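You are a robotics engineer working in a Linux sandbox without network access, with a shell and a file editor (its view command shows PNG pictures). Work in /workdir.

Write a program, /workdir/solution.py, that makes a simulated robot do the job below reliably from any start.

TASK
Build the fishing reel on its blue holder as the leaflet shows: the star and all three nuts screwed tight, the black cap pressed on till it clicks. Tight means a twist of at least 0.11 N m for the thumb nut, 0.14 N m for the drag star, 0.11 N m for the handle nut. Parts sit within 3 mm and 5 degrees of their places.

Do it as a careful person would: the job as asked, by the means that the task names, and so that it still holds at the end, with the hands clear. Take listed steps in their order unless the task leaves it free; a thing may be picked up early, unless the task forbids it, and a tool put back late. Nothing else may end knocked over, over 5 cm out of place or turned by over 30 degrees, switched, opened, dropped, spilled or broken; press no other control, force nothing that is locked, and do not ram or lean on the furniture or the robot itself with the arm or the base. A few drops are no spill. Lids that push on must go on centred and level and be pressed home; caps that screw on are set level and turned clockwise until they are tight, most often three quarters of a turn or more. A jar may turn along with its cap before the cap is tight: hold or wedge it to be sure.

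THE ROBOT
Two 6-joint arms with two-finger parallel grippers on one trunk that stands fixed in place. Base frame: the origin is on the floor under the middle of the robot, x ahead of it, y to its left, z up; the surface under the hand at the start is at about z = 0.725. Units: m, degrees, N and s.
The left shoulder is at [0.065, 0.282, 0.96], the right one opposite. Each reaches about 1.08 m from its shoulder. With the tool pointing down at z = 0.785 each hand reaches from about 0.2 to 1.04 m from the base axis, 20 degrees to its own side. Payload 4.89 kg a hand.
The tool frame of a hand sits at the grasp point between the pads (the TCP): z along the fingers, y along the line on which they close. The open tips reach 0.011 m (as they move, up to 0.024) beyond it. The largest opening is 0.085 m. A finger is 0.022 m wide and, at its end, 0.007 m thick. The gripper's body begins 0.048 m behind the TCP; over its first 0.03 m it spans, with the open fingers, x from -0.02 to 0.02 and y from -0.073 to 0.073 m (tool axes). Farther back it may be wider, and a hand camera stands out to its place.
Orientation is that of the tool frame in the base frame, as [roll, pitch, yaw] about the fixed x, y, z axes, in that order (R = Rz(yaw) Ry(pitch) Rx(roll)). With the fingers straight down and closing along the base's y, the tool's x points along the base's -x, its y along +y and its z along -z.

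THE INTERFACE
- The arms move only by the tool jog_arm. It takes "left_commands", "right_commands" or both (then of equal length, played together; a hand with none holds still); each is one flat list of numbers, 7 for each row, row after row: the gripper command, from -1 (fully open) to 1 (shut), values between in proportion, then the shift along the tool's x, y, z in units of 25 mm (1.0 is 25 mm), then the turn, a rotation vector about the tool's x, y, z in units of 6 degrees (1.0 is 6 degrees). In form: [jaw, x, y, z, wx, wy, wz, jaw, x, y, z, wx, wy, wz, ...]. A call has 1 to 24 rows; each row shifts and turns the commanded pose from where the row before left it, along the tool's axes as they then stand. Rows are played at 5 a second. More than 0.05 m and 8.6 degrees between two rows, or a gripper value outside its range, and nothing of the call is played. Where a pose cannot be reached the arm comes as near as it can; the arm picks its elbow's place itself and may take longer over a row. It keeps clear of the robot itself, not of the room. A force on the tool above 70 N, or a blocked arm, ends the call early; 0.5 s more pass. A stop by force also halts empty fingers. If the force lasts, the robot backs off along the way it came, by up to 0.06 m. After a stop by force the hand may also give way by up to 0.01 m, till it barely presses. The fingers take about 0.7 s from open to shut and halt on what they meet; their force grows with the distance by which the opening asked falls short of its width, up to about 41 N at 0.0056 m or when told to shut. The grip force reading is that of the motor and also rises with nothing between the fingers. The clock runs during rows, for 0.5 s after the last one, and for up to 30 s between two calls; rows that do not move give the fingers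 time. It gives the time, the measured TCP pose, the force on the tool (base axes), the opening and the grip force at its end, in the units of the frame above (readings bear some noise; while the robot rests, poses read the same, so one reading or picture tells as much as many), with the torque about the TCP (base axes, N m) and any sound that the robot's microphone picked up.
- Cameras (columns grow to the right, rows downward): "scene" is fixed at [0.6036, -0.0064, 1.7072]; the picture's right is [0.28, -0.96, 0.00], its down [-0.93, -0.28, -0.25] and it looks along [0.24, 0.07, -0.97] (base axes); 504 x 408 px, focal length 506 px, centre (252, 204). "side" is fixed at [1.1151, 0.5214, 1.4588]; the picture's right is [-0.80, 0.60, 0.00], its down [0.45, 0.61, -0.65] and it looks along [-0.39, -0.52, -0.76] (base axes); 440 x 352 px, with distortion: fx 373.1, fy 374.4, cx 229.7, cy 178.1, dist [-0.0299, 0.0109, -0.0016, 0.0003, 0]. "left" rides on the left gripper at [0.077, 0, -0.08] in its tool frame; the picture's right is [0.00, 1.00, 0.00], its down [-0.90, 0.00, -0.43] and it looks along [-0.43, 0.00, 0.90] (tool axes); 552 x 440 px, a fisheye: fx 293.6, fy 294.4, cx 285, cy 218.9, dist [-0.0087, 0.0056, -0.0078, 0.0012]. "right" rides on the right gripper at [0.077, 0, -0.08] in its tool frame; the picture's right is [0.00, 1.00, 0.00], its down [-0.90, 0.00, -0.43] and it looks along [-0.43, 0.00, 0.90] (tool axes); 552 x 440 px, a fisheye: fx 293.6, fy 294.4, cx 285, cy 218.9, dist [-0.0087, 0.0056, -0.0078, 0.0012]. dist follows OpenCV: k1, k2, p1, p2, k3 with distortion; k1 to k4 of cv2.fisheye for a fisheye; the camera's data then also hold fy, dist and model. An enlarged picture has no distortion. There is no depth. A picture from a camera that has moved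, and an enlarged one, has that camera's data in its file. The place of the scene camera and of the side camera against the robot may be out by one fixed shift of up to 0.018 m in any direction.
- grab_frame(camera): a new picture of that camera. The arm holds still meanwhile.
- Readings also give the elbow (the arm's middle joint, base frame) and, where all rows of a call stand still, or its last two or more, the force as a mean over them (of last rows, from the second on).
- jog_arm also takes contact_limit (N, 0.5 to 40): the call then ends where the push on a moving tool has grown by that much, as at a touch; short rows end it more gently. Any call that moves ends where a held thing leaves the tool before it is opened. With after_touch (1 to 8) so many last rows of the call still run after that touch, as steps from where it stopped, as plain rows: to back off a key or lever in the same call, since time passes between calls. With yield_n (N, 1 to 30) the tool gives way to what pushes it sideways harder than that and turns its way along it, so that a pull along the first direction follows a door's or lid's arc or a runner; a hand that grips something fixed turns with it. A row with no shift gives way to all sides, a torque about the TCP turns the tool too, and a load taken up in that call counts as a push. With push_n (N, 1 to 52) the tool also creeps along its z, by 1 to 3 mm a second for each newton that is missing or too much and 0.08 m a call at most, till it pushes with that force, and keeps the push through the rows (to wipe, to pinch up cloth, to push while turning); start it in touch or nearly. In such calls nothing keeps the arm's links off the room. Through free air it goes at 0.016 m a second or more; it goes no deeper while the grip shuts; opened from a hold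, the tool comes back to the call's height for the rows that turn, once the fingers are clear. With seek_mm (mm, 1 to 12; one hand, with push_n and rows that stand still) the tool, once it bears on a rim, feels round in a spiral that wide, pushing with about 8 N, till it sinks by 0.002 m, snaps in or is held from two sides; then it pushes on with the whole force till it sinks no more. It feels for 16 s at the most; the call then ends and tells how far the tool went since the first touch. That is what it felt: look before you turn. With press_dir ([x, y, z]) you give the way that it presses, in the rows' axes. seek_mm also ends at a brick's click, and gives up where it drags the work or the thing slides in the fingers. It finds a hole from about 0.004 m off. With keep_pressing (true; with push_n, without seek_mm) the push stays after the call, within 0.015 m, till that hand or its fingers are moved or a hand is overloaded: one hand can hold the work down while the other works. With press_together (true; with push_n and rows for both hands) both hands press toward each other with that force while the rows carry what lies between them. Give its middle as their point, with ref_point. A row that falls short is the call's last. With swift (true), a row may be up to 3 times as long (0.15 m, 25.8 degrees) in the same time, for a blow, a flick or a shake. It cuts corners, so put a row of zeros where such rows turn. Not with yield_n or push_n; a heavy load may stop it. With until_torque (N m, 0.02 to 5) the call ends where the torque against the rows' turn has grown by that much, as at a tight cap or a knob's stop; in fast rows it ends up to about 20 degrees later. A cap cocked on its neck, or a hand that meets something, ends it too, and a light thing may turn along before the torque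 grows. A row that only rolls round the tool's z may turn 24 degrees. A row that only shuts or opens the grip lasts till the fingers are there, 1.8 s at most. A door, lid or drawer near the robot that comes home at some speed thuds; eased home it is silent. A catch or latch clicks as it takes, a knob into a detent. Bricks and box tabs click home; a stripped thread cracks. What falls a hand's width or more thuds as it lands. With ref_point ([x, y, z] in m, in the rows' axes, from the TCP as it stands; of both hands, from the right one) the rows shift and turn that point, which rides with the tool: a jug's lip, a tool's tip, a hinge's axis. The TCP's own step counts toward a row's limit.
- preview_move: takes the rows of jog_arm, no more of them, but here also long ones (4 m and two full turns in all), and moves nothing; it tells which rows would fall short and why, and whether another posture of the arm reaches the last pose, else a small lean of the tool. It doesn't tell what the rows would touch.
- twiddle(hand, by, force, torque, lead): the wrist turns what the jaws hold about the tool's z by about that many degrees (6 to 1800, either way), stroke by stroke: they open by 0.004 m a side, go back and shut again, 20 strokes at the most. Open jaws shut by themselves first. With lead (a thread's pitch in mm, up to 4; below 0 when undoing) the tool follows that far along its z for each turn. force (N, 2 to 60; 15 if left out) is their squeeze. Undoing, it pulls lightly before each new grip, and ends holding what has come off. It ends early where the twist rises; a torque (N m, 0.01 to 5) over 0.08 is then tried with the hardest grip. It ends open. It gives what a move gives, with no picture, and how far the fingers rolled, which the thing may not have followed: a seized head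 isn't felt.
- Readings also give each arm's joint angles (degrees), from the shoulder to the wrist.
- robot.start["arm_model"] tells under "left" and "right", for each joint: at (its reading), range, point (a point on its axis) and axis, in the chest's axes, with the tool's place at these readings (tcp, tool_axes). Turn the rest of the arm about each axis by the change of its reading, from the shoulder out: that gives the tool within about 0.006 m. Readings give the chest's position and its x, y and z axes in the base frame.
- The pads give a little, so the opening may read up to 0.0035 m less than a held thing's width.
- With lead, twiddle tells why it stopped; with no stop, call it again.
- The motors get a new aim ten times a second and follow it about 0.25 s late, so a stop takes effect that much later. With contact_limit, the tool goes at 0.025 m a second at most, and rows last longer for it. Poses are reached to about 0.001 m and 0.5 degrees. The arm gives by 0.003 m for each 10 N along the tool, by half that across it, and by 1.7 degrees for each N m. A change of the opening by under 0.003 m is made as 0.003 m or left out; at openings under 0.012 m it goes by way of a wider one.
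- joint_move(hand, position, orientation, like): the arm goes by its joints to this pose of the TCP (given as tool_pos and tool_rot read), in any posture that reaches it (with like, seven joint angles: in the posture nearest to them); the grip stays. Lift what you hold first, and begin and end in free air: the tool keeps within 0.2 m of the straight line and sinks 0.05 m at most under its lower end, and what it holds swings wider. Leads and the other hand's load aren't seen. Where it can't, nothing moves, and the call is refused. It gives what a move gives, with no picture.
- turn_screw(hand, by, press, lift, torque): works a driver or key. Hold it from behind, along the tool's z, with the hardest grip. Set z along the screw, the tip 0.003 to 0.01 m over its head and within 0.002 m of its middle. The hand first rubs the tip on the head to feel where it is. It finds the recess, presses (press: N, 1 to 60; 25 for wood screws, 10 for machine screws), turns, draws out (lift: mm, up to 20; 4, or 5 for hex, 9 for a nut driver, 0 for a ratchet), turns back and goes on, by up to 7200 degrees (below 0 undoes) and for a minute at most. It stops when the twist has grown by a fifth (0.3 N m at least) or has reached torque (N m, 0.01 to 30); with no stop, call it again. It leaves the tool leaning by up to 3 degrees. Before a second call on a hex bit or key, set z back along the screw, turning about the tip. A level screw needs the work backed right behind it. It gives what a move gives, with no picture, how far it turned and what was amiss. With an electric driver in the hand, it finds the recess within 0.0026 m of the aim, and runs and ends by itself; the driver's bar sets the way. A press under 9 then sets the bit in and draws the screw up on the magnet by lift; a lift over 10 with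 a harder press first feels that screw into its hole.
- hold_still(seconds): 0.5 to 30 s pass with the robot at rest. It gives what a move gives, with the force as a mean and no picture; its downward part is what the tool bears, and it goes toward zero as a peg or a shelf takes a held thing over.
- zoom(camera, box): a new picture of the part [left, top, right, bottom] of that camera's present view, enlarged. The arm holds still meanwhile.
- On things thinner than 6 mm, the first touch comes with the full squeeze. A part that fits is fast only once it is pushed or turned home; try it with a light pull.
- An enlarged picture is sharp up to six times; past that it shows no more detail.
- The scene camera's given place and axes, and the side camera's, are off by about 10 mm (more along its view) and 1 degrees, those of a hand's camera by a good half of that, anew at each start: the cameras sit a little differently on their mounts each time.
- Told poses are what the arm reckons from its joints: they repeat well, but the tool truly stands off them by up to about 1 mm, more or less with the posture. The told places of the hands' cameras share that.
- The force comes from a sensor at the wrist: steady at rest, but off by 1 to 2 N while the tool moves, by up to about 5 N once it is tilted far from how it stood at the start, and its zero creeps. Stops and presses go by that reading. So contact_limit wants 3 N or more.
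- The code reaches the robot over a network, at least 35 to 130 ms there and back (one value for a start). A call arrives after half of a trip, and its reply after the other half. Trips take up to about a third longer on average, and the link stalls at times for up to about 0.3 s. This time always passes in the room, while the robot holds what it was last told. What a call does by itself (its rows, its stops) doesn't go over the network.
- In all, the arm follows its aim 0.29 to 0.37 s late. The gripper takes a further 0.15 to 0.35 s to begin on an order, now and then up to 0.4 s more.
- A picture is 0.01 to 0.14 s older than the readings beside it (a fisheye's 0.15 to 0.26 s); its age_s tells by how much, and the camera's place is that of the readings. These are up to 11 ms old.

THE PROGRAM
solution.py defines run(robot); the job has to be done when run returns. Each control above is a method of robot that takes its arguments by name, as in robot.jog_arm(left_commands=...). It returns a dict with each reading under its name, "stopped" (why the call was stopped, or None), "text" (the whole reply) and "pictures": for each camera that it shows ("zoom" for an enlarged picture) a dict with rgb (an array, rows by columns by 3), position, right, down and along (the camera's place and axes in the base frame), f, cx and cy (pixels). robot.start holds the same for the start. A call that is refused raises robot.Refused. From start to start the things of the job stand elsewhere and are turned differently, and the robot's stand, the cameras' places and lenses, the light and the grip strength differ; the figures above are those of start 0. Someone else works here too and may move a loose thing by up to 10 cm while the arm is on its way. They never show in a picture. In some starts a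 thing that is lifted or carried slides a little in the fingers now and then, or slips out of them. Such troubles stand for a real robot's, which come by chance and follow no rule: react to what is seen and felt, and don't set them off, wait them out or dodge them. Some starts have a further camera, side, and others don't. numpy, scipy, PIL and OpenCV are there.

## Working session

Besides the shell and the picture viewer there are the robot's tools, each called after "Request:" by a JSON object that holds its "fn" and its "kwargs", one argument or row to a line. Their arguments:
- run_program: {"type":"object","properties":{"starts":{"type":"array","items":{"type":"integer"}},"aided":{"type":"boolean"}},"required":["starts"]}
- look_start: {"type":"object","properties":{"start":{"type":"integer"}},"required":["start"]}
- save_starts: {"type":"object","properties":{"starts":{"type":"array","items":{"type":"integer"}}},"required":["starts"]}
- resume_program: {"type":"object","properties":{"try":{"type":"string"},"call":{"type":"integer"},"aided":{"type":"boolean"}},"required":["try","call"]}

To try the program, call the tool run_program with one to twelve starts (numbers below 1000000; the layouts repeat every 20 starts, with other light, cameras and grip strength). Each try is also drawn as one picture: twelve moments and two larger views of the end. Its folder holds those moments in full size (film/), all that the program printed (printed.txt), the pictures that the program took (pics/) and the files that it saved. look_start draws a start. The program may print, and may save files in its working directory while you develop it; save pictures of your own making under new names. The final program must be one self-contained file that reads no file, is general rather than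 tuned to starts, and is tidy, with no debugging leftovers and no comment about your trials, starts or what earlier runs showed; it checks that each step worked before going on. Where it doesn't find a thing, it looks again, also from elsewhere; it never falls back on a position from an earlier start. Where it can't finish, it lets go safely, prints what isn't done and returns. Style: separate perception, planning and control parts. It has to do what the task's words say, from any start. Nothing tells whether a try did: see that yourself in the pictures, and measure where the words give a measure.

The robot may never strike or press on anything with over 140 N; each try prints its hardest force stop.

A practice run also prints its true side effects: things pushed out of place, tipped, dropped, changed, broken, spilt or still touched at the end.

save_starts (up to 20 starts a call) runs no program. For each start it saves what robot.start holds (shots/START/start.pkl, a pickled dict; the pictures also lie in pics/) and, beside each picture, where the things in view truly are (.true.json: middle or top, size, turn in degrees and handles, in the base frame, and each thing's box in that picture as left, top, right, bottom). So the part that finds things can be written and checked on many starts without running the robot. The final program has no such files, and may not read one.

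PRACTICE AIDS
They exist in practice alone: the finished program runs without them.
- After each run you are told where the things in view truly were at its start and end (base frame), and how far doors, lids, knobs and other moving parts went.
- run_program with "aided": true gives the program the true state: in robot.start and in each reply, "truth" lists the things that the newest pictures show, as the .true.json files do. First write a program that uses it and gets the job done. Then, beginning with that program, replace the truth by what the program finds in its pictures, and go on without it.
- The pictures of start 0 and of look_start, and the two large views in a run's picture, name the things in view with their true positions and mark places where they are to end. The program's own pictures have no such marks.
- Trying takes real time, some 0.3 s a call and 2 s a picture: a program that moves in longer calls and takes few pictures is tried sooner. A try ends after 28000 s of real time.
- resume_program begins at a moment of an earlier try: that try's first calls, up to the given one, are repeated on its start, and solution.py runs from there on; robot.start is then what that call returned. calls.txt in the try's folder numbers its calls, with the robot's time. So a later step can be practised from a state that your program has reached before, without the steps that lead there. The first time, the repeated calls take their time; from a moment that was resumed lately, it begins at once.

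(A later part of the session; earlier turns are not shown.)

```bash
cd /workdir/runs; ls -l --time-style=full-iso 021_start61 021_start76 | cut -c24-; for d in 020_start40 020_start47 020_start54; do echo $d; ls -l --time-style=full-iso $d | grep -v state_ | cut -c24-; ls -l --time-style=full-iso $d/film | cut -c24- | sed -n '2p;$p'; done; ls -l --time-style=full-iso ../src | cut -c24-
```

```text
t     16 1970-01-01 00:00:00.000000000 +0000 calls.txt
t   4096 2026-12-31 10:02:10.767569445 +0000 film
t 882157 1970-01-01 00:00:00.000000000 +0000 film.png
t      0 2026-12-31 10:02:03.215569084 +0000 log.txt
t   4096 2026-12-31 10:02:02.474118539 +0000 pics
t   4325 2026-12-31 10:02:06.039569219 +0000 printed.txt
t 114913 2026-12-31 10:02:02.056052226 +0000 solution.py



t     16 1970-01-01 00:00:00.000000000 +0000 calls.txt
t   4096 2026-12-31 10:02:32.867570501 +0000 film
t 892055 1970-01-01 00:00:00.000000000 +0000 film.png
t      0 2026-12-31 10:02:25.695570158 +0000 log.txt
t   4096 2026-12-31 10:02:25.227130793 +0000 pics
t   4325 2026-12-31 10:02:28.099570273 +0000 printed.txt
t 114913 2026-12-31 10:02:24.908186168 +0000 solution.py
020_start40

t   24424 1970-01-01 00:00:00.000000000 +0000 calls.txt
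t    4096 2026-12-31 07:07:20.499067944 +0000 film
t 1308802 1970-01-01 00:00:00.000000000 +0000 film.png
t  299924 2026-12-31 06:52:02.840496326 +0000 fits.pk
t  155281 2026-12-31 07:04:39.075060227 +0000 log.txt
t    4096 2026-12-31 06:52:02.835024074 +0000 o
t   12288 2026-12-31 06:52:02.715257150 +0000 pics
t    4905 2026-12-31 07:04:39.075060227 +0000 printed.txt
t      67 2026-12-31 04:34:38.017535851 +0000 solution.py
t    4096 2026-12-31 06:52:02.735024069 +0000 v
t 257920 1970-01-01 00:00:00.000000000 +0000 00_0s.png
t 239880 1970-01-01 00:00:00.000000000 +0000 11_1789s.png
020_start47

t   23910 1970-01-01 00:00:00.000000000 +0000 calls.txt
t    4096 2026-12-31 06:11:38.210908162 +0000 film
t 1394790 1970-01-01 00:00:00.000000000 +0000 film.png
t  456269 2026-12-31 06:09:25.647456987 +0000 fits.pk
t  145628 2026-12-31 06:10:56.770486961 +0000 log.txt
t   12288 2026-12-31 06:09:25.642901824 +0000 o
t   20480 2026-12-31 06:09:25.514246489 +0000 pics
t    3341 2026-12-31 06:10:56.770486961 +0000 printed.txt
t      67 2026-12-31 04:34:38.489891185 +0000 solution.py
t    4096 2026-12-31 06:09:25.534901819 +0000 v
t 266234 1970-01-01 00:00:00.000000000 +0000 00_0s.png
t 257617 1970-01-01 00:00:00.000000000 +0000 11_1765s.png
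020_start54

t   11386 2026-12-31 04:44:32.078021859 +0000 anyhow.pk
t    6116 1970-01-01 00:00:00.000000000 +0000 calls.txt
t    4096 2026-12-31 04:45:12.250660240 +0000 film
t 1443350 1970-01-01 00:00:00.000000000 +0000 film.png
t    9573 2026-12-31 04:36:59.646636691 +0000 fits.pk
t   24322 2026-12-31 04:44:59.862659648 +0000 log.txt
t    4096 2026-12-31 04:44:32.074658320 +0000 o
t   12288 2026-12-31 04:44:55.996743480 +0000 pics
t    5094 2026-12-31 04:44:59.862659648 +0000 printed.txt
t      67 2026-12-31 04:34:15.773379365 +0000 solution.py
t    4096 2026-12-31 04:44:56.038659465 +0000 v
t 263796 1970-01-01 00:00:00.000000000 +0000 00_0s.png
t 253492 1970-01-01 00:00:00.000000000 +0000 11_510s.png

t  2993 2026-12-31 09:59:26.561989502 +0000 00_head.py
t  9065 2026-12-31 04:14:13.070261080 +0000 10_solids.py
t  5260 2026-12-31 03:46:05.951773575 +0000 20_shapes.py
t  4956 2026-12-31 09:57:44.673587597 +0000 25_steps.py
t  8802 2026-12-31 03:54:20.016536874 +0000 30_fit.py
t  1685 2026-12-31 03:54:20.035145552 +0000 35_track.py
t  3848 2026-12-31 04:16:44.790588641 +0000 37_anyhow.py
t  9496 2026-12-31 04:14:13.070085990 +0000 40_survey.py
t  6765 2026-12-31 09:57:44.675390269 +0000 45_bench.py
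t 21605 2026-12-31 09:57:44.674718718 +0000 50_plan.py
t 10561 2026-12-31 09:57:44.669216650 +0000 60_control.py
t 19911 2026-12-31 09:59:26.560907280 +0000 70_job.py
```

Request:
{"fn": "run_program", "kwargs": {
  "starts": [81,83,86,88,90,92,93,94,95,96]
}}

```text
start 81: the program ran to its end; ended at 1612 s after 1004 calls; force stops 0; side effects: none; picture: runs/022_start81/film.png
truly, at the start (base frame, m): braid spool middle [0.855, 0.125, 0.765], turned -90.0 degrees; drive plate middle [0.85, 0.241, 0.786], turned -90.0 degrees; pinion middle [0.881, -0.061, 0.744], turned 129.0 degrees; ratchet wheel middle [0.76, 0.18, 0.745], turned -90.0 degrees; main gear middle [0.76, 0.255, 0.747], turned -90.0 degrees; carbon washer middle [0.68, 0.27, 0.746], turned -90.0 degrees; steel washer middle [0.68, 0.146, 0.746], turned -90.0 degrees; carbon washer middle [0.68, 0.208, 0.746], turned -90.0 degrees; steel washer middle [0.68, 0.084, 0.746], turned -90.0 degrees; spacer sleeve middle [0.866, -0.001, 0.747], turned 53.0 degrees; side cover middle [0.848, -0.131, 0.757], turned -90.0 degrees; crank handle middle [0.875, -0.292, 0.751], turned 14.0 degrees; thumb nut middle [0.662, -0.175, 0.743], turned 59.0 degrees; thumb nut middle [0.689, -0.058, 0.743], turned -84.0 degrees; spool cap middle [0.713, -0.205, 0.744], turned -83.0 degrees; drag star middle [0.76, -0.205, 0.746], turned -90.0 degrees
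truly, at the end (base frame, m): braid spool middle [0.79, 0.0, 0.789], turned -79.0 degrees; drive plate middle [0.791, -0.003, 0.848], turned -90.0 degrees; pinion middle [0.79, 0.0, 0.824], turned 28.0 degrees; ratchet wheel middle [0.791, -0.024, 0.816], turned -159.0 degrees; main gear middle [0.791, -0.024, 0.825], turned -158.0 degrees; carbon washer middle [0.79, -0.024, 0.835], turned -149.0 degrees; steel washer middle [0.79, -0.024, 0.837], turned -134.0 degrees; carbon washer middle [0.791, -0.024, 0.831], turned -158.0 degrees; steel washer middle [0.791, -0.024, 0.833], turned -134.0 degrees; spacer sleeve middle [0.73, -0.11, 0.747], turned 63.0 degrees; side cover middle [0.848, -0.132, 0.757], turned -90.0 degrees; crank handle middle [0.875, -0.292, 0.751], turned 14.0 degrees; thumb nut middle [0.662, -0.175, 0.743], turned 59.0 degrees; thumb nut middle [0.689, -0.058, 0.743], turned -84.0 degrees; spool cap middle [0.713, -0.205, 0.744], turned -83.0 degrees; drag star middle [0.76, -0.205, 0.746], turned -90.0 degrees

start 83: the program ran to its end; ended at 789 s after 557 calls; force stops 0; side effects: reel nut1 is still touched; picture: runs/022_start83/film.png
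truly, at the start (base frame, m): braid spool middle [0.775, 0.016, 0.765], turned 100.0 degrees; drive plate middle [0.85, 0.142, 0.786], turned -90.0 degrees; pinion middle [0.921, -0.193, 0.732], turned -178.0 degrees; ratchet wheel middle [0.76, 0.08, 0.745], turned -90.0 degrees; main gear middle [0.76, 0.155, 0.747], turned -90.0 degrees; carbon washer middle [0.68, 0.17, 0.746], turned -90.0 degrees; steel washer middle [0.68, 0.046, 0.746], turned -90.0 degrees; carbon washer middle [0.68, 0.108, 0.746], turned -90.0 degrees; steel washer middle [0.68, -0.016, 0.746], turned -90.0 degrees; spacer sleeve middle [0.678, -0.08, 0.747], turned -90.0 degrees; side cover middle [0.848, -0.231, 0.757], turned -90.0 degrees; crank handle middle [0.777, -0.429, 0.75], turned 65.0 degrees; thumb nut middle [0.754, -0.194, 0.743], turned 69.0 degrees; thumb nut middle [0.696, -0.145, 0.743], turned 69.0 degrees; spool cap middle [0.899, -0.351, 0.744], turned -120.0 degrees; drag star middle [0.76, -0.305, 0.746], turned -90.0 degrees
truly, at the end (base frame, m): braid spool middle [0.791, -0.1, 0.789], turned 80.0 degrees; drive plate middle [0.791, -0.103, 0.848], turned -90.0 degrees; pinion middle [0.791, -0.1, 0.824], turned -88.0 degrees; ratchet wheel middle [0.791, -0.124, 0.816], turned -50.0 degrees; main gear middle [0.791, -0.124, 0.825], turned -52.0 degrees; carbon washer middle [0.791, -0.124, 0.834], turned -61.0 degrees; steel washer middle [0.791, -0.124, 0.836], turned -47.0 degrees; carbon washer middle [0.791, -0.124, 0.831], turned -50.0 degrees; steel washer middle [0.791, -0.124, 0.833], turned -46.0 degrees; spacer sleeve middle [0.791, -0.124, 0.847], turned -59.0 degrees; side cover middle [0.791, -0.104, 0.833], turned -90.0 degrees; crank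 handle middle [0.777, -0.429, 0.75], turned 65.0 degrees; thumb nut middle [0.754, -0.194, 0.743], turned 69.0 degrees; thumb nut middle [0.757, -0.094, 0.853], turned 127.0 degrees; spool cap middle [0.899, -0.351, 0.744], turned -120.0 degrees; drag star middle [0.76, -0.305, 0.746], turned -90.0 degrees

start 86: the program ran to its end; ended at 723 s after 519 calls; force stops 0; side effects: reel nut0 is still touched; picture: runs/022_start86/film.png
truly, at the start (base frame, m): braid spool middle [0.855, 0.125, 0.765], turned -90.0 degrees; drive plate middle [0.85, 0.241, 0.786], turned -90.0 degrees; pinion middle [0.759, 0.087, 0.744], turned -176.0 degrees; ratchet wheel middle [0.76, 0.18, 0.745], turned -90.0 degrees; main gear middle [0.76, 0.255, 0.747], turned -90.0 degrees; carbon washer middle [0.68, 0.27, 0.746], turned -90.0 degrees; steel washer middle [0.68, 0.146, 0.746], turned -90.0 degrees; carbon washer middle [0.68, 0.208, 0.746], turned -90.0 degrees; steel washer middle [0.68, 0.084, 0.746], turned -90.0 degrees; spacer sleeve middle [0.695, -0.015, 0.747], turned 31.0 degrees; side cover middle [0.838, -0.152, 0.757], turned 88.0 degrees; crank handle middle [0.871, -0.288, 0.751], turned 61.0 degrees; thumb nut middle [0.723, 0.113, 0.743], turned -168.0 degrees; thumb nut middle [0.698, -0.115, 0.743], turned -65.0 degrees; spool cap middle [0.769, -0.301, 0.744], turned -88.0 degrees; drag star middle [0.76, -0.205, 0.746], turned -90.0 degrees
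truly, at the end (base frame, m): braid spool middle [0.79, 0.0, 0.789], turned -80.0 degrees; drive plate middle [0.79, -0.003, 0.848], turned -90.0 degrees; pinion middle [0.79, 0.0, 0.824], turned 146.0 degrees; ratchet wheel middle [0.789, -0.024, 0.816], turned -158.0 degrees; main gear middle [0.79, -0.024, 0.825], turned -160.0 degrees; carbon washer middle [0.789, -0.023, 0.834], turned -165.0 degrees; steel washer middle [0.79, -0.023, 0.836], turned -72.0 degrees; carbon washer middle [0.79, -0.023, 0.831], turned -159.0 degrees; steel washer middle [0.79, -0.023, 0.833], turned -61.0 degrees; spacer sleeve middle [0.789, -0.024, 0.847], turned -49.0 degrees; side cover middle [0.79, -0.003, 0.833], turned -90.0 degrees; crank handle middle [0.871, -0.288, 0.751], turned 61.0 degrees; thumb nut middle [0.757, 0.006, 0.853], turned -141.0 degrees; thumb nut middle [0.698, -0.115, 0.743], turned -65.0 degrees; spool cap middle [0.769, -0.301, 0.744], turned -88.0 degrees; drag star middle [0.76, -0.205, 0.746], turned -90.0 degrees

start 88: the program ran to its end; ended at 769 s after 536 calls; force stops 0; side effects: reel nut1 is still touched; picture: runs/022_start88/film.png
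truly, at the start (base frame, m): braid spool middle [0.905, 0.075, 0.765], turned -90.0 degrees; drive plate middle [0.9, 0.191, 0.786], turned -90.0 degrees; pinion middle [0.813, 0.034, 0.744], turned -105.0 degrees; ratchet wheel middle [0.81, 0.13, 0.745], turned -90.0 degrees; main gear middle [0.81, 0.205, 0.747], turned -90.0 degrees; carbon washer middle [0.73, 0.22, 0.746], turned -90.0 degrees; steel washer middle [0.73, 0.096, 0.746], turned -90.0 degrees; carbon washer middle [0.73, 0.158, 0.746], turned -90.0 degrees; steel washer middle [0.73, 0.034, 0.746], turned -90.0 degrees; spacer sleeve middle [0.731, -0.152, 0.747], turned 19.0 degrees; side cover middle [0.97, -0.322, 0.755], turned -95.0 degrees; crank handle middle [0.816, -0.352, 0.751], turned 89.0 degrees; thumb nut middle [0.794, -0.14, 0.743], turned -162.0 degrees; thumb nut middle [0.762, -0.063, 0.743], turned 2.0 degrees; spool cap middle [0.9, -0.209, 0.744], turned 157.0 degrees; drag star middle [0.81, -0.255, 0.746], turned -90.0 degrees
truly, at the end (base frame, m): braid spool middle [0.84, -0.05, 0.789], turned -80.0 degrees; drive plate middle [0.84, -0.054, 0.848], turned -90.0 degrees; pinion middle [0.84, -0.05, 0.824], turned -135.0 degrees; ratchet wheel middle [0.84, -0.075, 0.816], turned -50.0 degrees; main gear middle [0.84, -0.075, 0.825], turned -141.0 degrees; carbon washer middle [0.839, -0.074, 0.834], turned -61.0 degrees; steel washer middle [0.839, -0.075, 0.836], turned -61.0 degrees; carbon washer middle [0.84, -0.074, 0.831], turned -50.0 degrees; steel washer middle [0.84, -0.074, 0.833], turned -57.0 degrees; spacer sleeve middle [0.839, -0.074, 0.847], turned -31.0 degrees; side cover middle [0.84, -0.053, 0.833], turned -90.0 degrees; crank handle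 middle [0.816, -0.352, 0.751], turned 89.0 degrees; thumb nut middle [0.794, -0.14, 0.743], turned -162.0 degrees; thumb nut middle [0.806, -0.044, 0.853], turned 61.0 degrees; spool cap middle [0.9, -0.209, 0.744], turned 157.0 degrees; drag star middle [0.81, -0.255, 0.746], turned -90.0 degrees

start 90: the program ran to its end; ended at 729 s after 530 calls; force stops 0; side effects: reel nut1 is still touched; picture: runs/022_start90/film.png
truly, at the start (base frame, m): braid spool middle [0.81, 0.102, 0.765], turned -5.0 degrees; drive plate middle [0.85, 0.241, 0.786], turned -90.0 degrees; pinion middle [0.74, -0.081, 0.744], turned -64.0 degrees; ratchet wheel middle [0.76, 0.18, 0.745], turned -90.0 degrees; main gear middle [0.76, 0.255, 0.747], turned -90.0 degrees; carbon washer middle [0.68, 0.27, 0.746], turned -90.0 degrees; steel washer middle [0.68, 0.146, 0.746], turned -90.0 degrees; carbon washer middle [0.68, 0.208, 0.746], turned -90.0 degrees; steel washer middle [0.68, 0.084, 0.746], turned -90.0 degrees; spacer sleeve middle [0.72, 0.087, 0.747], turned -69.0 degrees; side cover middle [0.878, -0.134, 0.757], turned -82.0 degrees; crank handle middle [0.881, -0.297, 0.751], turned 135.0 degrees; thumb nut middle [0.863, -0.004, 0.743], turned -81.0 degrees; thumb nut middle [0.735, 0.14, 0.743], turned 12.0 degrees; spool cap middle [0.76, -0.125, 0.744], turned -90.0 degrees; drag star middle [0.76, -0.205, 0.746], turned -90.0 degrees
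truly, at the end (base frame, m): braid spool middle [0.79, 0.0, 0.789], turned 5.0 degrees; drive plate middle [0.79, -0.004, 0.848], turned -90.0 degrees; pinion middle [0.79, 0.0, 0.824], turned -157.0 degrees; ratchet wheel middle [0.79, -0.024, 0.816], turned -140.0 degrees; main gear middle [0.791, -0.024, 0.825], turned -159.0 degrees; carbon washer middle [0.79, -0.024, 0.834], turned -150.0 degrees; steel washer middle [0.79, -0.024, 0.836], turned -73.0 degrees; carbon washer middle [0.79, -0.024, 0.831], turned -158.0 degrees; steel washer middle [0.79, -0.024, 0.833], turned -130.0 degrees; spacer sleeve middle [0.79, -0.024, 0.847], turned -49.0 degrees; side cover middle [0.791, -0.004, 0.833], turned -90.0 degrees; crank handle middle [0.881, -0.297, 0.751], turned 135.0 degrees; thumb nut middle [0.863, -0.004, 0.743], turned -81.0 degrees; thumb nut middle [0.757, 0.006, 0.854], turned 41.0 degrees; spool cap middle [0.76, -0.125, 0.744], turned -90.0 degrees; drag star middle [0.76, -0.205, 0.746], turned -90.0 degrees

start 92: the program ran to its end; ended at 769 s after 532 calls; force stops 0; side effects: reel nut0 is still touched; picture: runs/022_start92/film.png
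truly, at the start (base frame, m): braid spool middle [0.855, 0.125, 0.765], turned -90.0 degrees; drive plate middle [0.85, 0.241, 0.786], turned -90.0 degrees; pinion middle [0.867, 0.039, 0.744], turned -162.0 degrees; ratchet wheel middle [0.76, 0.18, 0.745], turned -90.0 degrees; main gear middle [0.76, 0.255, 0.747], turned -90.0 degrees; carbon washer middle [0.68, 0.27, 0.746], turned -90.0 degrees; steel washer middle [0.68, 0.146, 0.746], turned -90.0 degrees; carbon washer middle [0.68, 0.208, 0.746], turned -90.0 degrees; steel washer middle [0.68, 0.084, 0.746], turned -90.0 degrees; spacer sleeve middle [0.701, -0.075, 0.747], turned 69.0 degrees; side cover middle [0.738, -0.306, 0.757], turned 124.0 degrees; crank handle middle [0.853, -0.186, 0.751], turned -106.0 degrees; thumb nut middle [0.663, -0.012, 0.743], turned -147.0 degrees; thumb nut middle [0.871, -0.013, 0.743], turned -116.0 degrees; spool cap middle [0.796, -0.145, 0.744], turned -173.0 degrees; drag star middle [0.76, -0.205, 0.746], turned -90.0 degrees
truly, at the end (base frame, m): braid spool middle [0.79, 0.0, 0.789], turned -79.0 degrees; drive plate middle [0.79, -0.003, 0.848], turned -90.0 degrees; pinion middle [0.79, 0.0, 0.824], turned 113.0 degrees; ratchet wheel middle [0.791, -0.023, 0.816], turned -160.0 degrees; main gear middle [0.79, -0.023, 0.825], turned -150.0 degrees; carbon washer middle [0.79, -0.023, 0.834], turned -149.0 degrees; steel washer middle [0.79, -0.023, 0.836], turned -134.0 degrees; carbon washer middle [0.79, -0.023, 0.831], turned -158.0 degrees; steel washer middle [0.79, -0.023, 0.833], turned -130.0 degrees; spacer sleeve middle [0.79, -0.023, 0.847], turned 99.0 degrees; side cover middle [0.791, -0.003, 0.833], turned -90.0 degrees; crank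 handle middle [0.853, -0.186, 0.751], turned -105.0 degrees; thumb nut middle [0.756, 0.006, 0.853], turned -105.0 degrees; thumb nut middle [0.729, -0.12, 0.743], turned -116.0 degrees; spool cap middle [0.796, -0.145, 0.744], turned -172.0 degrees; drag star middle [0.76, -0.205, 0.746], turned -90.0 degrees

start 93: the program ran to its end; ended at 717 s after 525 calls; force stops 0; side effects: reel nut0 is still touched; picture: runs/022_start93/film.png
truly, at the start (base frame, m): braid spool middle [0.835, 0.073, 0.765], turned -124.0 degrees; drive plate middle [0.85, 0.191, 0.786], turned -90.0 degrees; pinion middle [0.884, -0.133, 0.744], turned -21.0 degrees; ratchet wheel middle [0.76, 0.13, 0.745], turned -90.0 degrees; main gear middle [0.76, 0.205, 0.747], turned -90.0 degrees; carbon washer middle [0.68, 0.22, 0.746], turned -90.0 degrees; steel washer middle [0.68, 0.096, 0.746], turned -90.0 degrees; carbon washer middle [0.68, 0.158, 0.746], turned -90.0 degrees; steel washer middle [0.68, 0.034, 0.746], turned -90.0 degrees; spacer sleeve middle [0.687, -0.165, 0.747], turned -124.0 degrees; side cover middle [0.751, -0.359, 0.757], turned -11.0 degrees; crank handle middle [0.905, -0.347, 0.751], turned -160.0 degrees; thumb nut middle [0.713, -0.007, 0.743], turned 93.0 degrees; thumb nut middle [0.687, -0.097, 0.743], turned -107.0 degrees; spool cap middle [0.818, -0.178, 0.744], turned 146.0 degrees; drag star middle [0.76, -0.255, 0.746], turned -90.0 degrees
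truly, at the end (base frame, m): braid spool middle [0.79, -0.05, 0.789], turned -113.0 degrees; drive plate middle [0.791, -0.053, 0.848], turned -89.0 degrees; pinion middle [0.791, -0.05, 0.824], turned 68.0 degrees; ratchet wheel middle [0.792, -0.074, 0.816], turned -39.0 degrees; main gear middle [0.792, -0.074, 0.825], turned -157.0 degrees; carbon washer middle [0.792, -0.074, 0.834], turned -61.0 degrees; steel washer middle [0.792, -0.074, 0.836], turned -58.0 degrees; carbon washer middle [0.792, -0.074, 0.831], turned -52.0 degrees; steel washer middle [0.791, -0.074, 0.833], turned -43.0 degrees; spacer sleeve middle [0.792, -0.074, 0.847], turned -25.0 degrees; side cover middle [0.791, -0.053, 0.833], turned -90.0 degrees; crank handle middle [0.905, -0.347, 0.751], turned -160.0 degrees; thumb nut middle [0.757, -0.044, 0.853], turned 125.0 degrees; thumb nut middle [0.687, -0.097, 0.743], turned -107.0 degrees; spool cap middle [0.818, -0.178, 0.744], turned 146.0 degrees; drag star middle [0.76, -0.255, 0.746], turned -90.0 degrees

start 94: the program ran to its end; ended at 693 s after 516 calls; force stops 0; side effects: reel nut0 is still touched; picture: runs/022_start94/film.png
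truly, at the start (base frame, m): braid spool middle [0.955, 0.175, 0.765], turned -90.0 degrees; drive plate middle [0.95, 0.291, 0.786], turned -90.0 degrees; pinion middle [0.891, 0.163, 0.744], turned 44.0 degrees; ratchet wheel middle [0.86, 0.23, 0.745], turned -90.0 degrees; main gear middle [0.86, 0.305, 0.747], turned -90.0 degrees; carbon washer middle [0.78, 0.32, 0.746], turned -90.0 degrees; steel washer middle [0.78, 0.196, 0.746], turned -90.0 degrees; carbon washer middle [0.78, 0.258, 0.746], turned -90.0 degrees; steel washer middle [0.78, 0.134, 0.746], turned -90.0 degrees; spacer sleeve middle [0.803, 0.045, 0.747], turned 137.0 degrees; side cover middle [0.948, -0.081, 0.757], turned -90.0 degrees; crank handle middle [1.003, -0.225, 0.751], turned -169.0 degrees; thumb nut middle [0.839, 0.132, 0.743], turned 179.0 degrees; thumb nut middle [0.81, -0.044, 0.743], turned -63.0 degrees; spool cap middle [0.838, -0.209, 0.744], turned 126.0 degrees; drag star middle [0.86, -0.155, 0.746], turned -90.0 degrees
truly, at the end (base frame, m): braid spool middle [0.89, 0.05, 0.789], turned -88.0 degrees; drive plate middle [0.89, 0.047, 0.848], turned -90.0 degrees; pinion middle [0.889, 0.05, 0.824], turned -20.0 degrees; ratchet wheel middle [0.89, 0.026, 0.816], turned -139.0 degrees; main gear middle [0.89, 0.027, 0.825], turned -150.0 degrees; carbon washer middle [0.89, 0.027, 0.834], turned -151.0 degrees; steel washer middle [0.89, 0.027, 0.836], turned -139.0 degrees; carbon washer middle [0.89, 0.027, 0.831], turned -150.0 degrees; steel washer middle [0.89, 0.027, 0.833], turned -127.0 degrees; spacer sleeve middle [0.89, 0.026, 0.847], turned 147.0 degrees; side cover middle [0.89, 0.047, 0.833], turned -89.0 degrees; crank handle middle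 [1.003, -0.225, 0.751], turned -169.0 degrees; thumb nut middle [0.856, 0.056, 0.853], turned -151.0 degrees; thumb nut middle [0.81, -0.044, 0.743], turned -63.0 degrees; spool cap middle [0.838, -0.209, 0.744], turned 126.0 degrees; drag star middle [0.86, -0.155, 0.746], turned -90.0 degrees

start 95: the program ran to its end; ended at 753 s after 507 calls; force stops 0; side effects: reel nut1 is still touched; picture: runs/022_start95/film.png
truly, at the start (base frame, m): braid spool middle [0.905, 0.025, 0.765], turned -90.0 degrees; drive plate middle [0.9, 0.142, 0.786], turned -90.0 degrees; pinion middle [0.913, -0.072, 0.744], turned 120.0 degrees; ratchet wheel middle [0.81, 0.08, 0.745], turned -90.0 degrees; main gear middle [0.81, 0.155, 0.747], turned -90.0 degrees; carbon washer middle [0.73, 0.17, 0.746], turned -90.0 degrees; steel washer middle [0.73, 0.046, 0.746], turned -90.0 degrees; carbon washer middle [0.73, 0.108, 0.746], turned -90.0 degrees; steel washer middle [0.73, -0.016, 0.746], turned -90.0 degrees; spacer sleeve middle [0.756, -0.098, 0.747], turned 148.0 degrees; side cover middle [0.898, -0.231, 0.757], turned -90.0 degrees; crank handle middle [0.799, -0.379, 0.751], turned 28.0 degrees; thumb nut middle [0.831, -0.176, 0.743], turned 62.0 degrees; thumb nut middle [0.76, -0.055, 0.743], turned -122.0 degrees; spool cap middle [0.866, -0.307, 0.744], turned 34.0 degrees; drag star middle [0.81, -0.305, 0.746], turned -90.0 degrees
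truly, at the end (base frame, m): braid spool middle [0.84, -0.1, 0.789], turned -80.0 degrees; drive plate middle [0.84, -0.103, 0.848], turned -90.0 degrees; pinion middle [0.84, -0.1, 0.824], turned -152.0 degrees; ratchet wheel middle [0.84, -0.124, 0.816], turned -47.0 degrees; main gear middle [0.84, -0.124, 0.825], turned -50.0 degrees; carbon washer middle [0.84, -0.124, 0.834], turned -72.0 degrees; steel washer middle [0.84, -0.124, 0.836], turned -58.0 degrees; carbon washer middle [0.84, -0.124, 0.831], turned -50.0 degrees; steel washer middle [0.84, -0.124, 0.833], turned -45.0 degrees; spacer sleeve middle [0.84, -0.124, 0.847], turned -163.0 degrees; side cover middle [0.84, -0.104, 0.833], turned -90.0 degrees; crank handle middle [0.799, -0.379, 0.751], turned 28.0 degrees; thumb nut middle [0.831, -0.176, 0.743], turned 62.0 degrees; thumb nut middle [0.806, -0.093, 0.853], turned -73.0 degrees; spool cap middle [0.866, -0.307, 0.744], turned 34.0 degrees; drag star middle [0.81, -0.305, 0.746], turned -90.0 degrees

start 96: the program ran to its end; ended at 761 s after 557 calls; force stops 0; side effects: reel nut0 is still touched; picture: runs/022_start96/film.png
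truly, at the start (base frame, m): braid spool middle [0.931, 0.05, 0.765], turned -4.0 degrees; drive plate middle [0.95, 0.191, 0.786], turned -90.0 degrees; pinion middle [0.806, -0.005, 0.744], turned 7.0 degrees; ratchet wheel middle [0.86, 0.13, 0.745], turned -90.0 degrees; main gear middle [0.86, 0.205, 0.747], turned -90.0 degrees; carbon washer middle [0.78, 0.22, 0.746], turned -90.0 degrees; steel washer middle [0.78, 0.096, 0.746], turned -90.0 degrees; carbon washer middle [0.78, 0.158, 0.746], turned -90.0 degrees; steel washer middle [0.78, 0.034, 0.746], turned -90.0 degrees; spacer sleeve middle [0.85, -0.134, 0.747], turned -34.0 degrees; side cover middle [0.973, -0.188, 0.757], turned -58.0 degrees; crank handle middle [0.95, -0.33, 0.751], turned -112.0 degrees; thumb nut middle [0.806, -0.078, 0.743], turned 154.0 degrees; thumb nut middle [0.855, 0.062, 0.743], turned 38.0 degrees; spool cap middle [0.866, -0.341, 0.744], turned 37.0 degrees; drag star middle [0.86, -0.255, 0.746], turned -90.0 degrees
truly, at the end (base frame, m): braid spool middle [0.89, -0.05, 0.789], turned 9.0 degrees; drive plate middle [0.891, -0.054, 0.848], turned -89.0 degrees; pinion middle [0.89, -0.05, 0.824], turned -48.0 degrees; ratchet wheel middle [0.891, -0.074, 0.816], turned -37.0 degrees; main gear middle [0.891, -0.074, 0.825], turned -133.0 degrees; carbon washer middle [0.891, -0.075, 0.834], turned -70.0 degrees; steel washer middle [0.891, -0.075, 0.836], turned -75.0 degrees; carbon washer middle [0.891, -0.075, 0.831], turned -49.0 degrees; steel washer middle [0.891, -0.075, 0.833], turned -45.0 degrees; spacer sleeve middle [0.891, -0.075, 0.847], turned -45.0 degrees; side cover middle [0.89, -0.054, 0.833], turned -90.0 degrees; crank handle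 middle [0.95, -0.33, 0.751], turned -112.0 degrees; thumb nut middle [0.857, -0.045, 0.853], turned -167.0 degrees; thumb nut middle [0.855, 0.062, 0.743], turned 38.0 degrees; spool cap middle [0.866, -0.341, 0.744], turned 37.0 degrees; drag star middle [0.86, -0.255, 0.746], turned -90.0 degrees
```

```bash
cd /workdir/runs; for d in 022_*; do echo "== $d"; grep -v "^ *$" $d/printed.txt | grep -v "survey \[" | cut -c1-260 | tail -n 14; done | head -150
```

```text
== 022_start81
[906 t1410 2215s] anyhow sleeve views[903, 906] s=0.28 foot [692. -59. 737.] at [688. -61. 743.] tilt 90 cpu 7
[912 t1424 2235s] anyhow sleeve views[909, 912] s=0.44 foot [934. 227. 740.] at [943. 218. 743.] tilt 77 cpu 5
[919 t1443 2262s] anyhow sleeve views[917, 919] s=0.27 foot [790.  -0. 813.] at [823.  -7. 819.] tilt 90 cpu 12
[929 t1465 2287s] anyhow sleeve views[926, 929] s=0.44 foot [ 927. -181.  740.] at [ 931. -170.  751.] tilt 90 cpu 6
[939 t1482 2307s] anyhow sleeve views[936, 939] s=0.56 foot [ 927. -186.  740.] at [ 922. -165.  728.] tilt 78 cpu 5
[951 t1506 2333s] anyhow sleeve views[948, 951] s=0.28 foot [690. -58. 737.] at [687. -61. 743.] tilt 90 cpu 7
[968 t1538 2367s] anyhow sleeve views[965, 968] s=0.45 foot [934. 226. 740.] at [935. 218. 760.] tilt 77 cpu 5
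[980 t1566 2396s] anyhow sleeve views[978, 980] s=0.28 foot [569. 170. 725.] at [578. 179. 731.] tilt 89 cpu 5
[990 t1583 2417s] anyhow sleeve views[987, 990] s=0.42 foot [935. 227. 742.] at [938. 220. 751.] tilt 90 cpu 5
[1000 t1600 2438s] anyhow sleeve views[997, 1000] s=0.32 foot [835. 388. 725.] at [833. 385. 747.] tilt 82 cpu 6
[1000 t1600 2438s] searched; missing ['sleeve']
[1000 t1600 2438s] Step 10, sleeve: no sleeve is in sight
[1000 t1600 2438s] Stopped: no sleeve is in sight.  Not done: sleeve, cover, thumb nut, thumb nut, cap, star, crank, handle nut.
[1004 t1612 2448s] END fitted 9 rss 362
== 022_start83
[130 t191 334s]  feel_round True
[227 t333 580s] Step 5, gear: nothing is between the fingers
[246 t341 597s]  forget_strays missing ['gear']
[253 t354 615s] anyhow gear views[250, 253] s=0.83 foot [763. 108. 737.] at [765. 109. 740.] tilt 0 cpu 5
[253 t354 615s] searched; missing []
CRASH TypeError('<lambda>() takes 6 positional arguments but 7 were given')  in screw
    reached = hand.stroke(seat.p, span, min(20.0, 500 / site.width), zero + 1.3 * step.twist, tight > 0)
  File "solution.py", line 2230, in g
    r=f(*a,**k); (say if loud else log)('##' if not loud else '',name,fmt(r,*a,**k)); return r
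                                                                      ~~~^^^^^^^^^^
TypeError: <lambda>() takes 6 positional arguments but 7 were given
== 022_start86
[340 t475 807s] SLID carbon washer [-0.03  0.04 -5.5 ] [-0.01 -0.03 -0.  ]
CRASH TypeError('<lambda>() takes 6 positional arguments but 7 were given')  in screw
    reached = hand.stroke(seat.p, span, min(20.0, 500 / site.width), zero + 1.3 * step.twist, tight > 0)
  File "solution.py", line 2230, in g
    r=f(*a,**k); (say if loud else log)('##' if not loud else '',name,fmt(r,*a,**k)); return r
                                                                      ~~~^^^^^^^^^^
TypeError: <lambda>() takes 6 positional arguments but 7 were given
== 022_start88
[437 t632 1189s] set_down cover right lean 8>24 tilt 16>0 at [ 740. -310.  737.]
CRASH TypeError('<lambda>() takes 6 positional arguments but 7 were given')  in screw
    reached = hand.stroke(seat.p, span, min(20.0, 500 / site.width), zero + 1.3 * step.twist, tight > 0)
  File "solution.py", line 2230, in g
    r=f(*a,**k); (say if loud else log)('##' if not loud else '',name,fmt(r,*a,**k)); return r
                                                                      ~~~^^^^^^^^^^
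TypeError: <lambda>() takes 6 positional arguments but 7 were given
== 022_start90
[65 t70 136s]  forget_strays missing ['thumb nut']
[71 t90 154s] anyhow thumb nut views[69, 71] s=0.38 foot [ 873. -127.  779.] at [ 872. -130.  787.] tilt 0 cpu 5
[77 t102 174s] anyhow thumb nut views[75, 77] s=0.31 foot [ 876. -153.  768.] at [ 880. -147.  776.] tilt 0 cpu 5
[77 t102 174s] searched; missing ['thumb nut']
[146 t208 358s]  feel_round True
[507 t701 1426s]  feel_round True
CRASH TypeError('<lambda>() takes 6 positional arguments but 7 were given')  in screw
    reached = hand.stroke(seat.p, span, min(20.0, 500 / site.width), zero + 1.3 * step.twist, tight > 0)
  File "solution.py", line 2230, in g
    r=f(*a,**k); (say if loud else log)('##' if not loud else '',name,fmt(r,*a,**k)); return r
                                                                      ~~~^^^^^^^^^^
TypeError: <lambda>() takes 6 positional arguments but 7 were given
== 022_start92
[77 t116 196s] set_down thumb nut right lean 3>3 tilt 0>0 at [ 730. -120.  737.]
[403 t586 1092s] SLID steel washer [ 0.75 -0.01 -1.26] [0.67 2.56 0.4 ]
CRASH TypeError('<lambda>() takes 6 positional arguments but 7 were given')  in screw
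    reached = hand.stroke(seat.p, span, min(20.0, 500 / site.width), zero + 1.3 * step.twist, tight > 0)
  File "solution.py", line 2230, in g
    r=f(*a,**k); (say if loud else log)('##' if not loud else '',name,fmt(r,*a,**k)); return r
                                                                      ~~~^^^^^^^^^^
TypeError: <lambda>() takes 6 positional arguments but 7 were given
== 022_start93
[314 t438 765s]  feel_round True
[320 t444 824s]  feel_round True
[323 t446 835s] SLID steel washer [-0.38 -0.08  1.07] [ 0.26 -4.35  0.34]
[433 t597 1146s]  feel_round True
CRASH TypeError('<lambda>() takes 6 positional arguments but 7 were given')  in screw
    reached = hand.stroke(seat.p, span, min(20.0, 500 / site.width), zero + 1.3 * step.twist, tight > 0)
  File "solution.py", line 2230, in g
    r=f(*a,**k); (say if loud else log)('##' if not loud else '',name,fmt(r,*a,**k)); return r
                                                                      ~~~^^^^^^^^^^
TypeError: <lambda>() takes 6 positional arguments but 7 were given
== 022_start94
[494 t667 1328s]  feel_round True
CRASH TypeError('<lambda>() takes 6 positional arguments but 7 were given')  in screw
    reached = hand.stroke(seat.p, span, min(20.0, 500 / site.width), zero + 1.3 * step.twist, tight > 0)
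  File "solution.py", line 2230, in g
    r=f(*a,**k); (say if loud else log)('##' if not loud else '',name,fmt(r,*a,**k)); return r
                                                                      ~~~^^^^^^^^^^
TypeError: <lambda>() takes 6 positional arguments but 7 were given
== 022_start95
[341 t515 906s]  feel_round True
CRASH TypeError('<lambda>() takes 6 positional arguments but 7 were given')  in screw
    reached = hand.stroke(seat.p, span, min(20.0, 500 / site.width), zero + 1.3 * step.twist, tight > 0)
  File "solution.py", line 2230, in g
    r=f(*a,**k); (say if loud else log)('##' if not loud else '',name,fmt(r,*a,**k)); return r
                                                                      ~~~^^^^^^^^^^
TypeError: <lambda>() takes 6 positional arguments but 7 were given
== 022_start96
[128 t178 328s]  feel_round True
[247 t347 613s] SLID gear [ 0.95  0.01 -1.28] [ 0.16 -5.87  0.12]
[251 t353 648s]  feel_round True
[461 t638 1270s] set_down cover right lean 12>12 tilt 0>0 at [ 840. -170.  737.]
CRASH TypeError('<lambda>() takes 6 positional arguments but 7 were given')  in screw
    reached = hand.stroke(seat.p, span, min(20.0, 500 / site.width), zero + 1.3 * step.twist, tight > 0)
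  File "solution.py", line 2230, in g
    r=f(*a,**k); (say if loud else log)('##' if not loud else '',name,fmt(r,*a,**k)); return r
                                                                      ~~~^^^^^^^^^^
TypeError: <lambda>() takes 6 positional arguments but 7 were given
```

```bash
cd /workdir/runs; grep -v "^ *$" 022_start81/printed.txt | cut -c1-200 | head -40; grep -n "sleeve" 022_start81/log.txt | cut -c1-250 | head -20; grep -v "^ *$" 022_start90/printed.txt | cut -c1-900 | head -8
```

```text
[68 t72 141s]  forget_strays missing ['sleeve']
[74 t92 159s] anyhow sleeve views[72, 74] s=0.40 foot [ 845. -125.  779.] at [ 847. -119.  785.] tilt 75 cpu 6
[81 t105 184s] anyhow sleeve views[78, 81] s=0.29 foot [ 844. -151.  768.] at [ 844. -149.  788.] tilt 37 cpu 6
[81 t105 184s] searched; missing ['sleeve']
[96 t138 227s] set_down thumb nut right lean 0>0 tilt 0>0 at [ 730. -110.  737.]
[438 t608 1070s] Step 10, sleeve: no sleeve is in sight
[454 t615 1088s]  forget_strays missing ['sleeve']
[467 t635 1120s] anyhow sleeve views[465, 467] s=0.39 foot [ 844. -125.  779.] at [ 846. -117.  791.] tilt 9 cpu 7
[475 t657 1151s] anyhow sleeve views[472, 475] s=0.39 foot [874.   4. 737.] at [891.  11. 747.] tilt 57 cpu 6
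[481 t671 1172s] anyhow sleeve views[478, 481] s=0.70 foot [930.  27. 740.] at [934.  13. 743.] tilt 61 cpu 6
[481 t671 1172s] searched; missing []
[481 t671 1172s] Step 10, sleeve: the sleeve cannot be taken as it lies
[497 t684 1192s]  forget_strays missing ['sleeve']
[503 t695 1209s] anyhow sleeve views[501, 503] s=0.39 foot [ 845. -125.  779.] at [ 846. -117.  790.] tilt 9 cpu 7
[511 t717 1239s] anyhow sleeve views[508, 511] s=0.32 foot [874.   4. 737.] at [887.  13. 752.] tilt 57 cpu 6
[516 t730 1260s] anyhow sleeve views[514, 516] s=0.70 foot [930.  27. 740.] at [934.  13. 744.] tilt 60 cpu 6
[516 t730 1260s] searched; missing []
[516 t730 1260s] Step 10, sleeve: the sleeve cannot be taken as it lies
[532 t744 1283s]  forget_strays missing ['sleeve']
[539 t754 1302s] anyhow sleeve views[536, 539] s=0.40 foot [ 845. -125.  779.] at [ 846. -118.  789.] tilt 6 cpu 7
[547 t775 1328s] anyhow sleeve views[544, 547] s=0.29 foot [874.   4. 737.] at [891.  21. 744.] tilt 56 cpu 6
[552 t788 1348s] anyhow sleeve views[550, 552] s=0.71 foot [930.  27. 740.] at [934.  13. 744.] tilt 60 cpu 6
[552 t788 1348s] searched; missing []
[552 t788 1348s] Step 10, sleeve: the sleeve cannot be taken as it lies
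[568 t801 1368s]  forget_strays missing ['sleeve']
[574 t811 1386s] anyhow sleeve views[572, 574] s=0.38 foot [ 844. -125.  779.] at [ 846. -117.  790.] tilt 6 cpu 7
[582 t831 1413s] anyhow sleeve views[579, 582] s=0.30 foot [874.   4. 737.] at [889.  14. 749.] tilt 57 cpu 6
[587 t843 1433s] anyhow sleeve views[585, 587] s=0.68 foot [930.  27. 740.] at [934.  13. 743.] tilt 61 cpu 6
[587 t843 1433s] searched; missing []
[587 t843 1433s] Step 10, sleeve: the sleeve cannot be taken as it lies
[603 t856 1454s]  forget_strays missing ['sleeve']
[609 t866 1471s] anyhow sleeve views[607, 609] s=0.40 foot [ 845. -125.  779.] at [ 846. -118.  789.] tilt 6 cpu 6
[617 t886 1496s] anyhow sleeve views[614, 617] s=0.41 foot [874.   4. 737.] at [892.   2. 744.] tilt 58 cpu 5
[622 t898 1514s] anyhow sleeve views[620, 622] s=0.68 foot [930.  27. 740.] at [934.  12. 743.] tilt 60 cpu 5
[629 t912 1536s] anyhow sleeve views[626, 629] s=0.28 foot [692. -59. 737.] at [688. -61. 743.] tilt 90 cpu 6
[635 t926 1556s] anyhow sleeve views[632, 635] s=0.42 foot [934. 227. 740.] at [941. 220. 758.] tilt 91 cpu 5
[642 t944 1583s] anyhow sleeve views[640, 642] s=0.00 foot [790.  -0. 813.] at [794.  -4. 804.] tilt 24 cpu 10
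[654 t971 1618s] anyhow sleeve views[651, 654] s=0.51 foot [933. 226. 725.] at [927. 220. 714.] tilt 79 cpu 5
[666 t994 1646s] anyhow sleeve views[663, 666] s=0.44 foot [ 928. -180.  742.] at [ 931. -170.  752.] tilt 90 cpu 5
[676 t1011 1670s] anyhow sleeve views[673, 676] s=0.25 foot [690. -54. 737.] at [692. -57. 743.] tilt 90 cpu 5
57:## survey [('gear', 760.0, 255.0, 742.0, 0), ('carbon washer', 679.0, 270.0, 745.0, 0), ('carbon washer', 680.0, 208.0, 745.0, 0), ('steel washer', 680.0, 146.0, 745.0, 0), ('steel washer', 680.0, 84.0, 745.0, 0), ('spool', 855.0, 125.0, 737.0, 0)
70:##  forget_strays missing ['sleeve']
77:## anyhow sleeve views[72, 74] s=0.40 foot [ 845. -125.  779.] at [ 847. -119.  785.] tilt 75 cpu 6
85:## anyhow sleeve views[78, 81] s=0.29 foot [ 844. -151.  768.] at [ 844. -149.  788.] tilt 37 cpu 6
86:## searched; missing ['sleeve']
530:## DO 9 sleeve call 438 real 1070
531:## Step 10, sleeve: no sleeve is in sight
548:##  forget_strays missing ['sleeve']
556:     track sleeve views[458, 461] s=0.29 at [792.43 -22.26 818.13] yaw 1.2 tilt 0.0 moved [  1.74   1.42 -19.07] 0.5 cpu 0.2
563:## anyhow sleeve views[465, 467] s=0.39 foot [ 844. -125.  779.] at [ 846. -117.  791.] tilt 9 cpu 7
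572:## anyhow sleeve views[472, 475] s=0.39 foot [874.   4. 737.] at [891.  11. 747.] tilt 57 cpu 6
579:## anyhow sleeve views[478, 481] s=0.70 foot [930.  27. 740.] at [934.  13. 743.] tilt 61 cpu 6
581:## DO 9 sleeve call 481 real 1172
582:## Step 10, sleeve: the sleeve cannot be taken as it lies
599:##  forget_strays missing ['sleeve']
606:## anyhow sleeve views[501, 503] s=0.39 foot [ 845. -125.  779.] at [ 846. -117.  790.] tilt 9 cpu 7
615:## anyhow sleeve views[508, 511] s=0.32 foot [874.   4. 737.] at [887.  13. 752.] tilt 57 cpu 6
621:## anyhow sleeve views[514, 516] s=0.70 foot [930.  27. 740.] at [934.  13. 744.] tilt 60 cpu 6
623:## DO 9 sleeve call 516 real 1260
624:## Step 10, sleeve: the sleeve cannot be taken as it lies
[65 t70 136s]  forget_strays missing ['thumb nut']
[71 t90 154s] anyhow thumb nut views[69, 71] s=0.38 foot [ 873. -127.  779.] at [ 872. -130.  787.] tilt 0 cpu 5
[77 t102 174s] anyhow thumb nut views[75, 77] s=0.31 foot [ 876. -153.  768.] at [ 880. -147.  776.] tilt 0 cpu 5
[77 t102 174s] searched; missing ['thumb nut']
[146 t208 358s]  feel_round True
[507 t701 1426s]  feel_round True
CRASH TypeError('<lambda>() takes 6 positional arguments but 7 were given')  in screw
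    reached = hand.stroke(seat.p, span, min(20.0, 500 / site.width), zero + 1.3 * step.twist, tight > 0)
```

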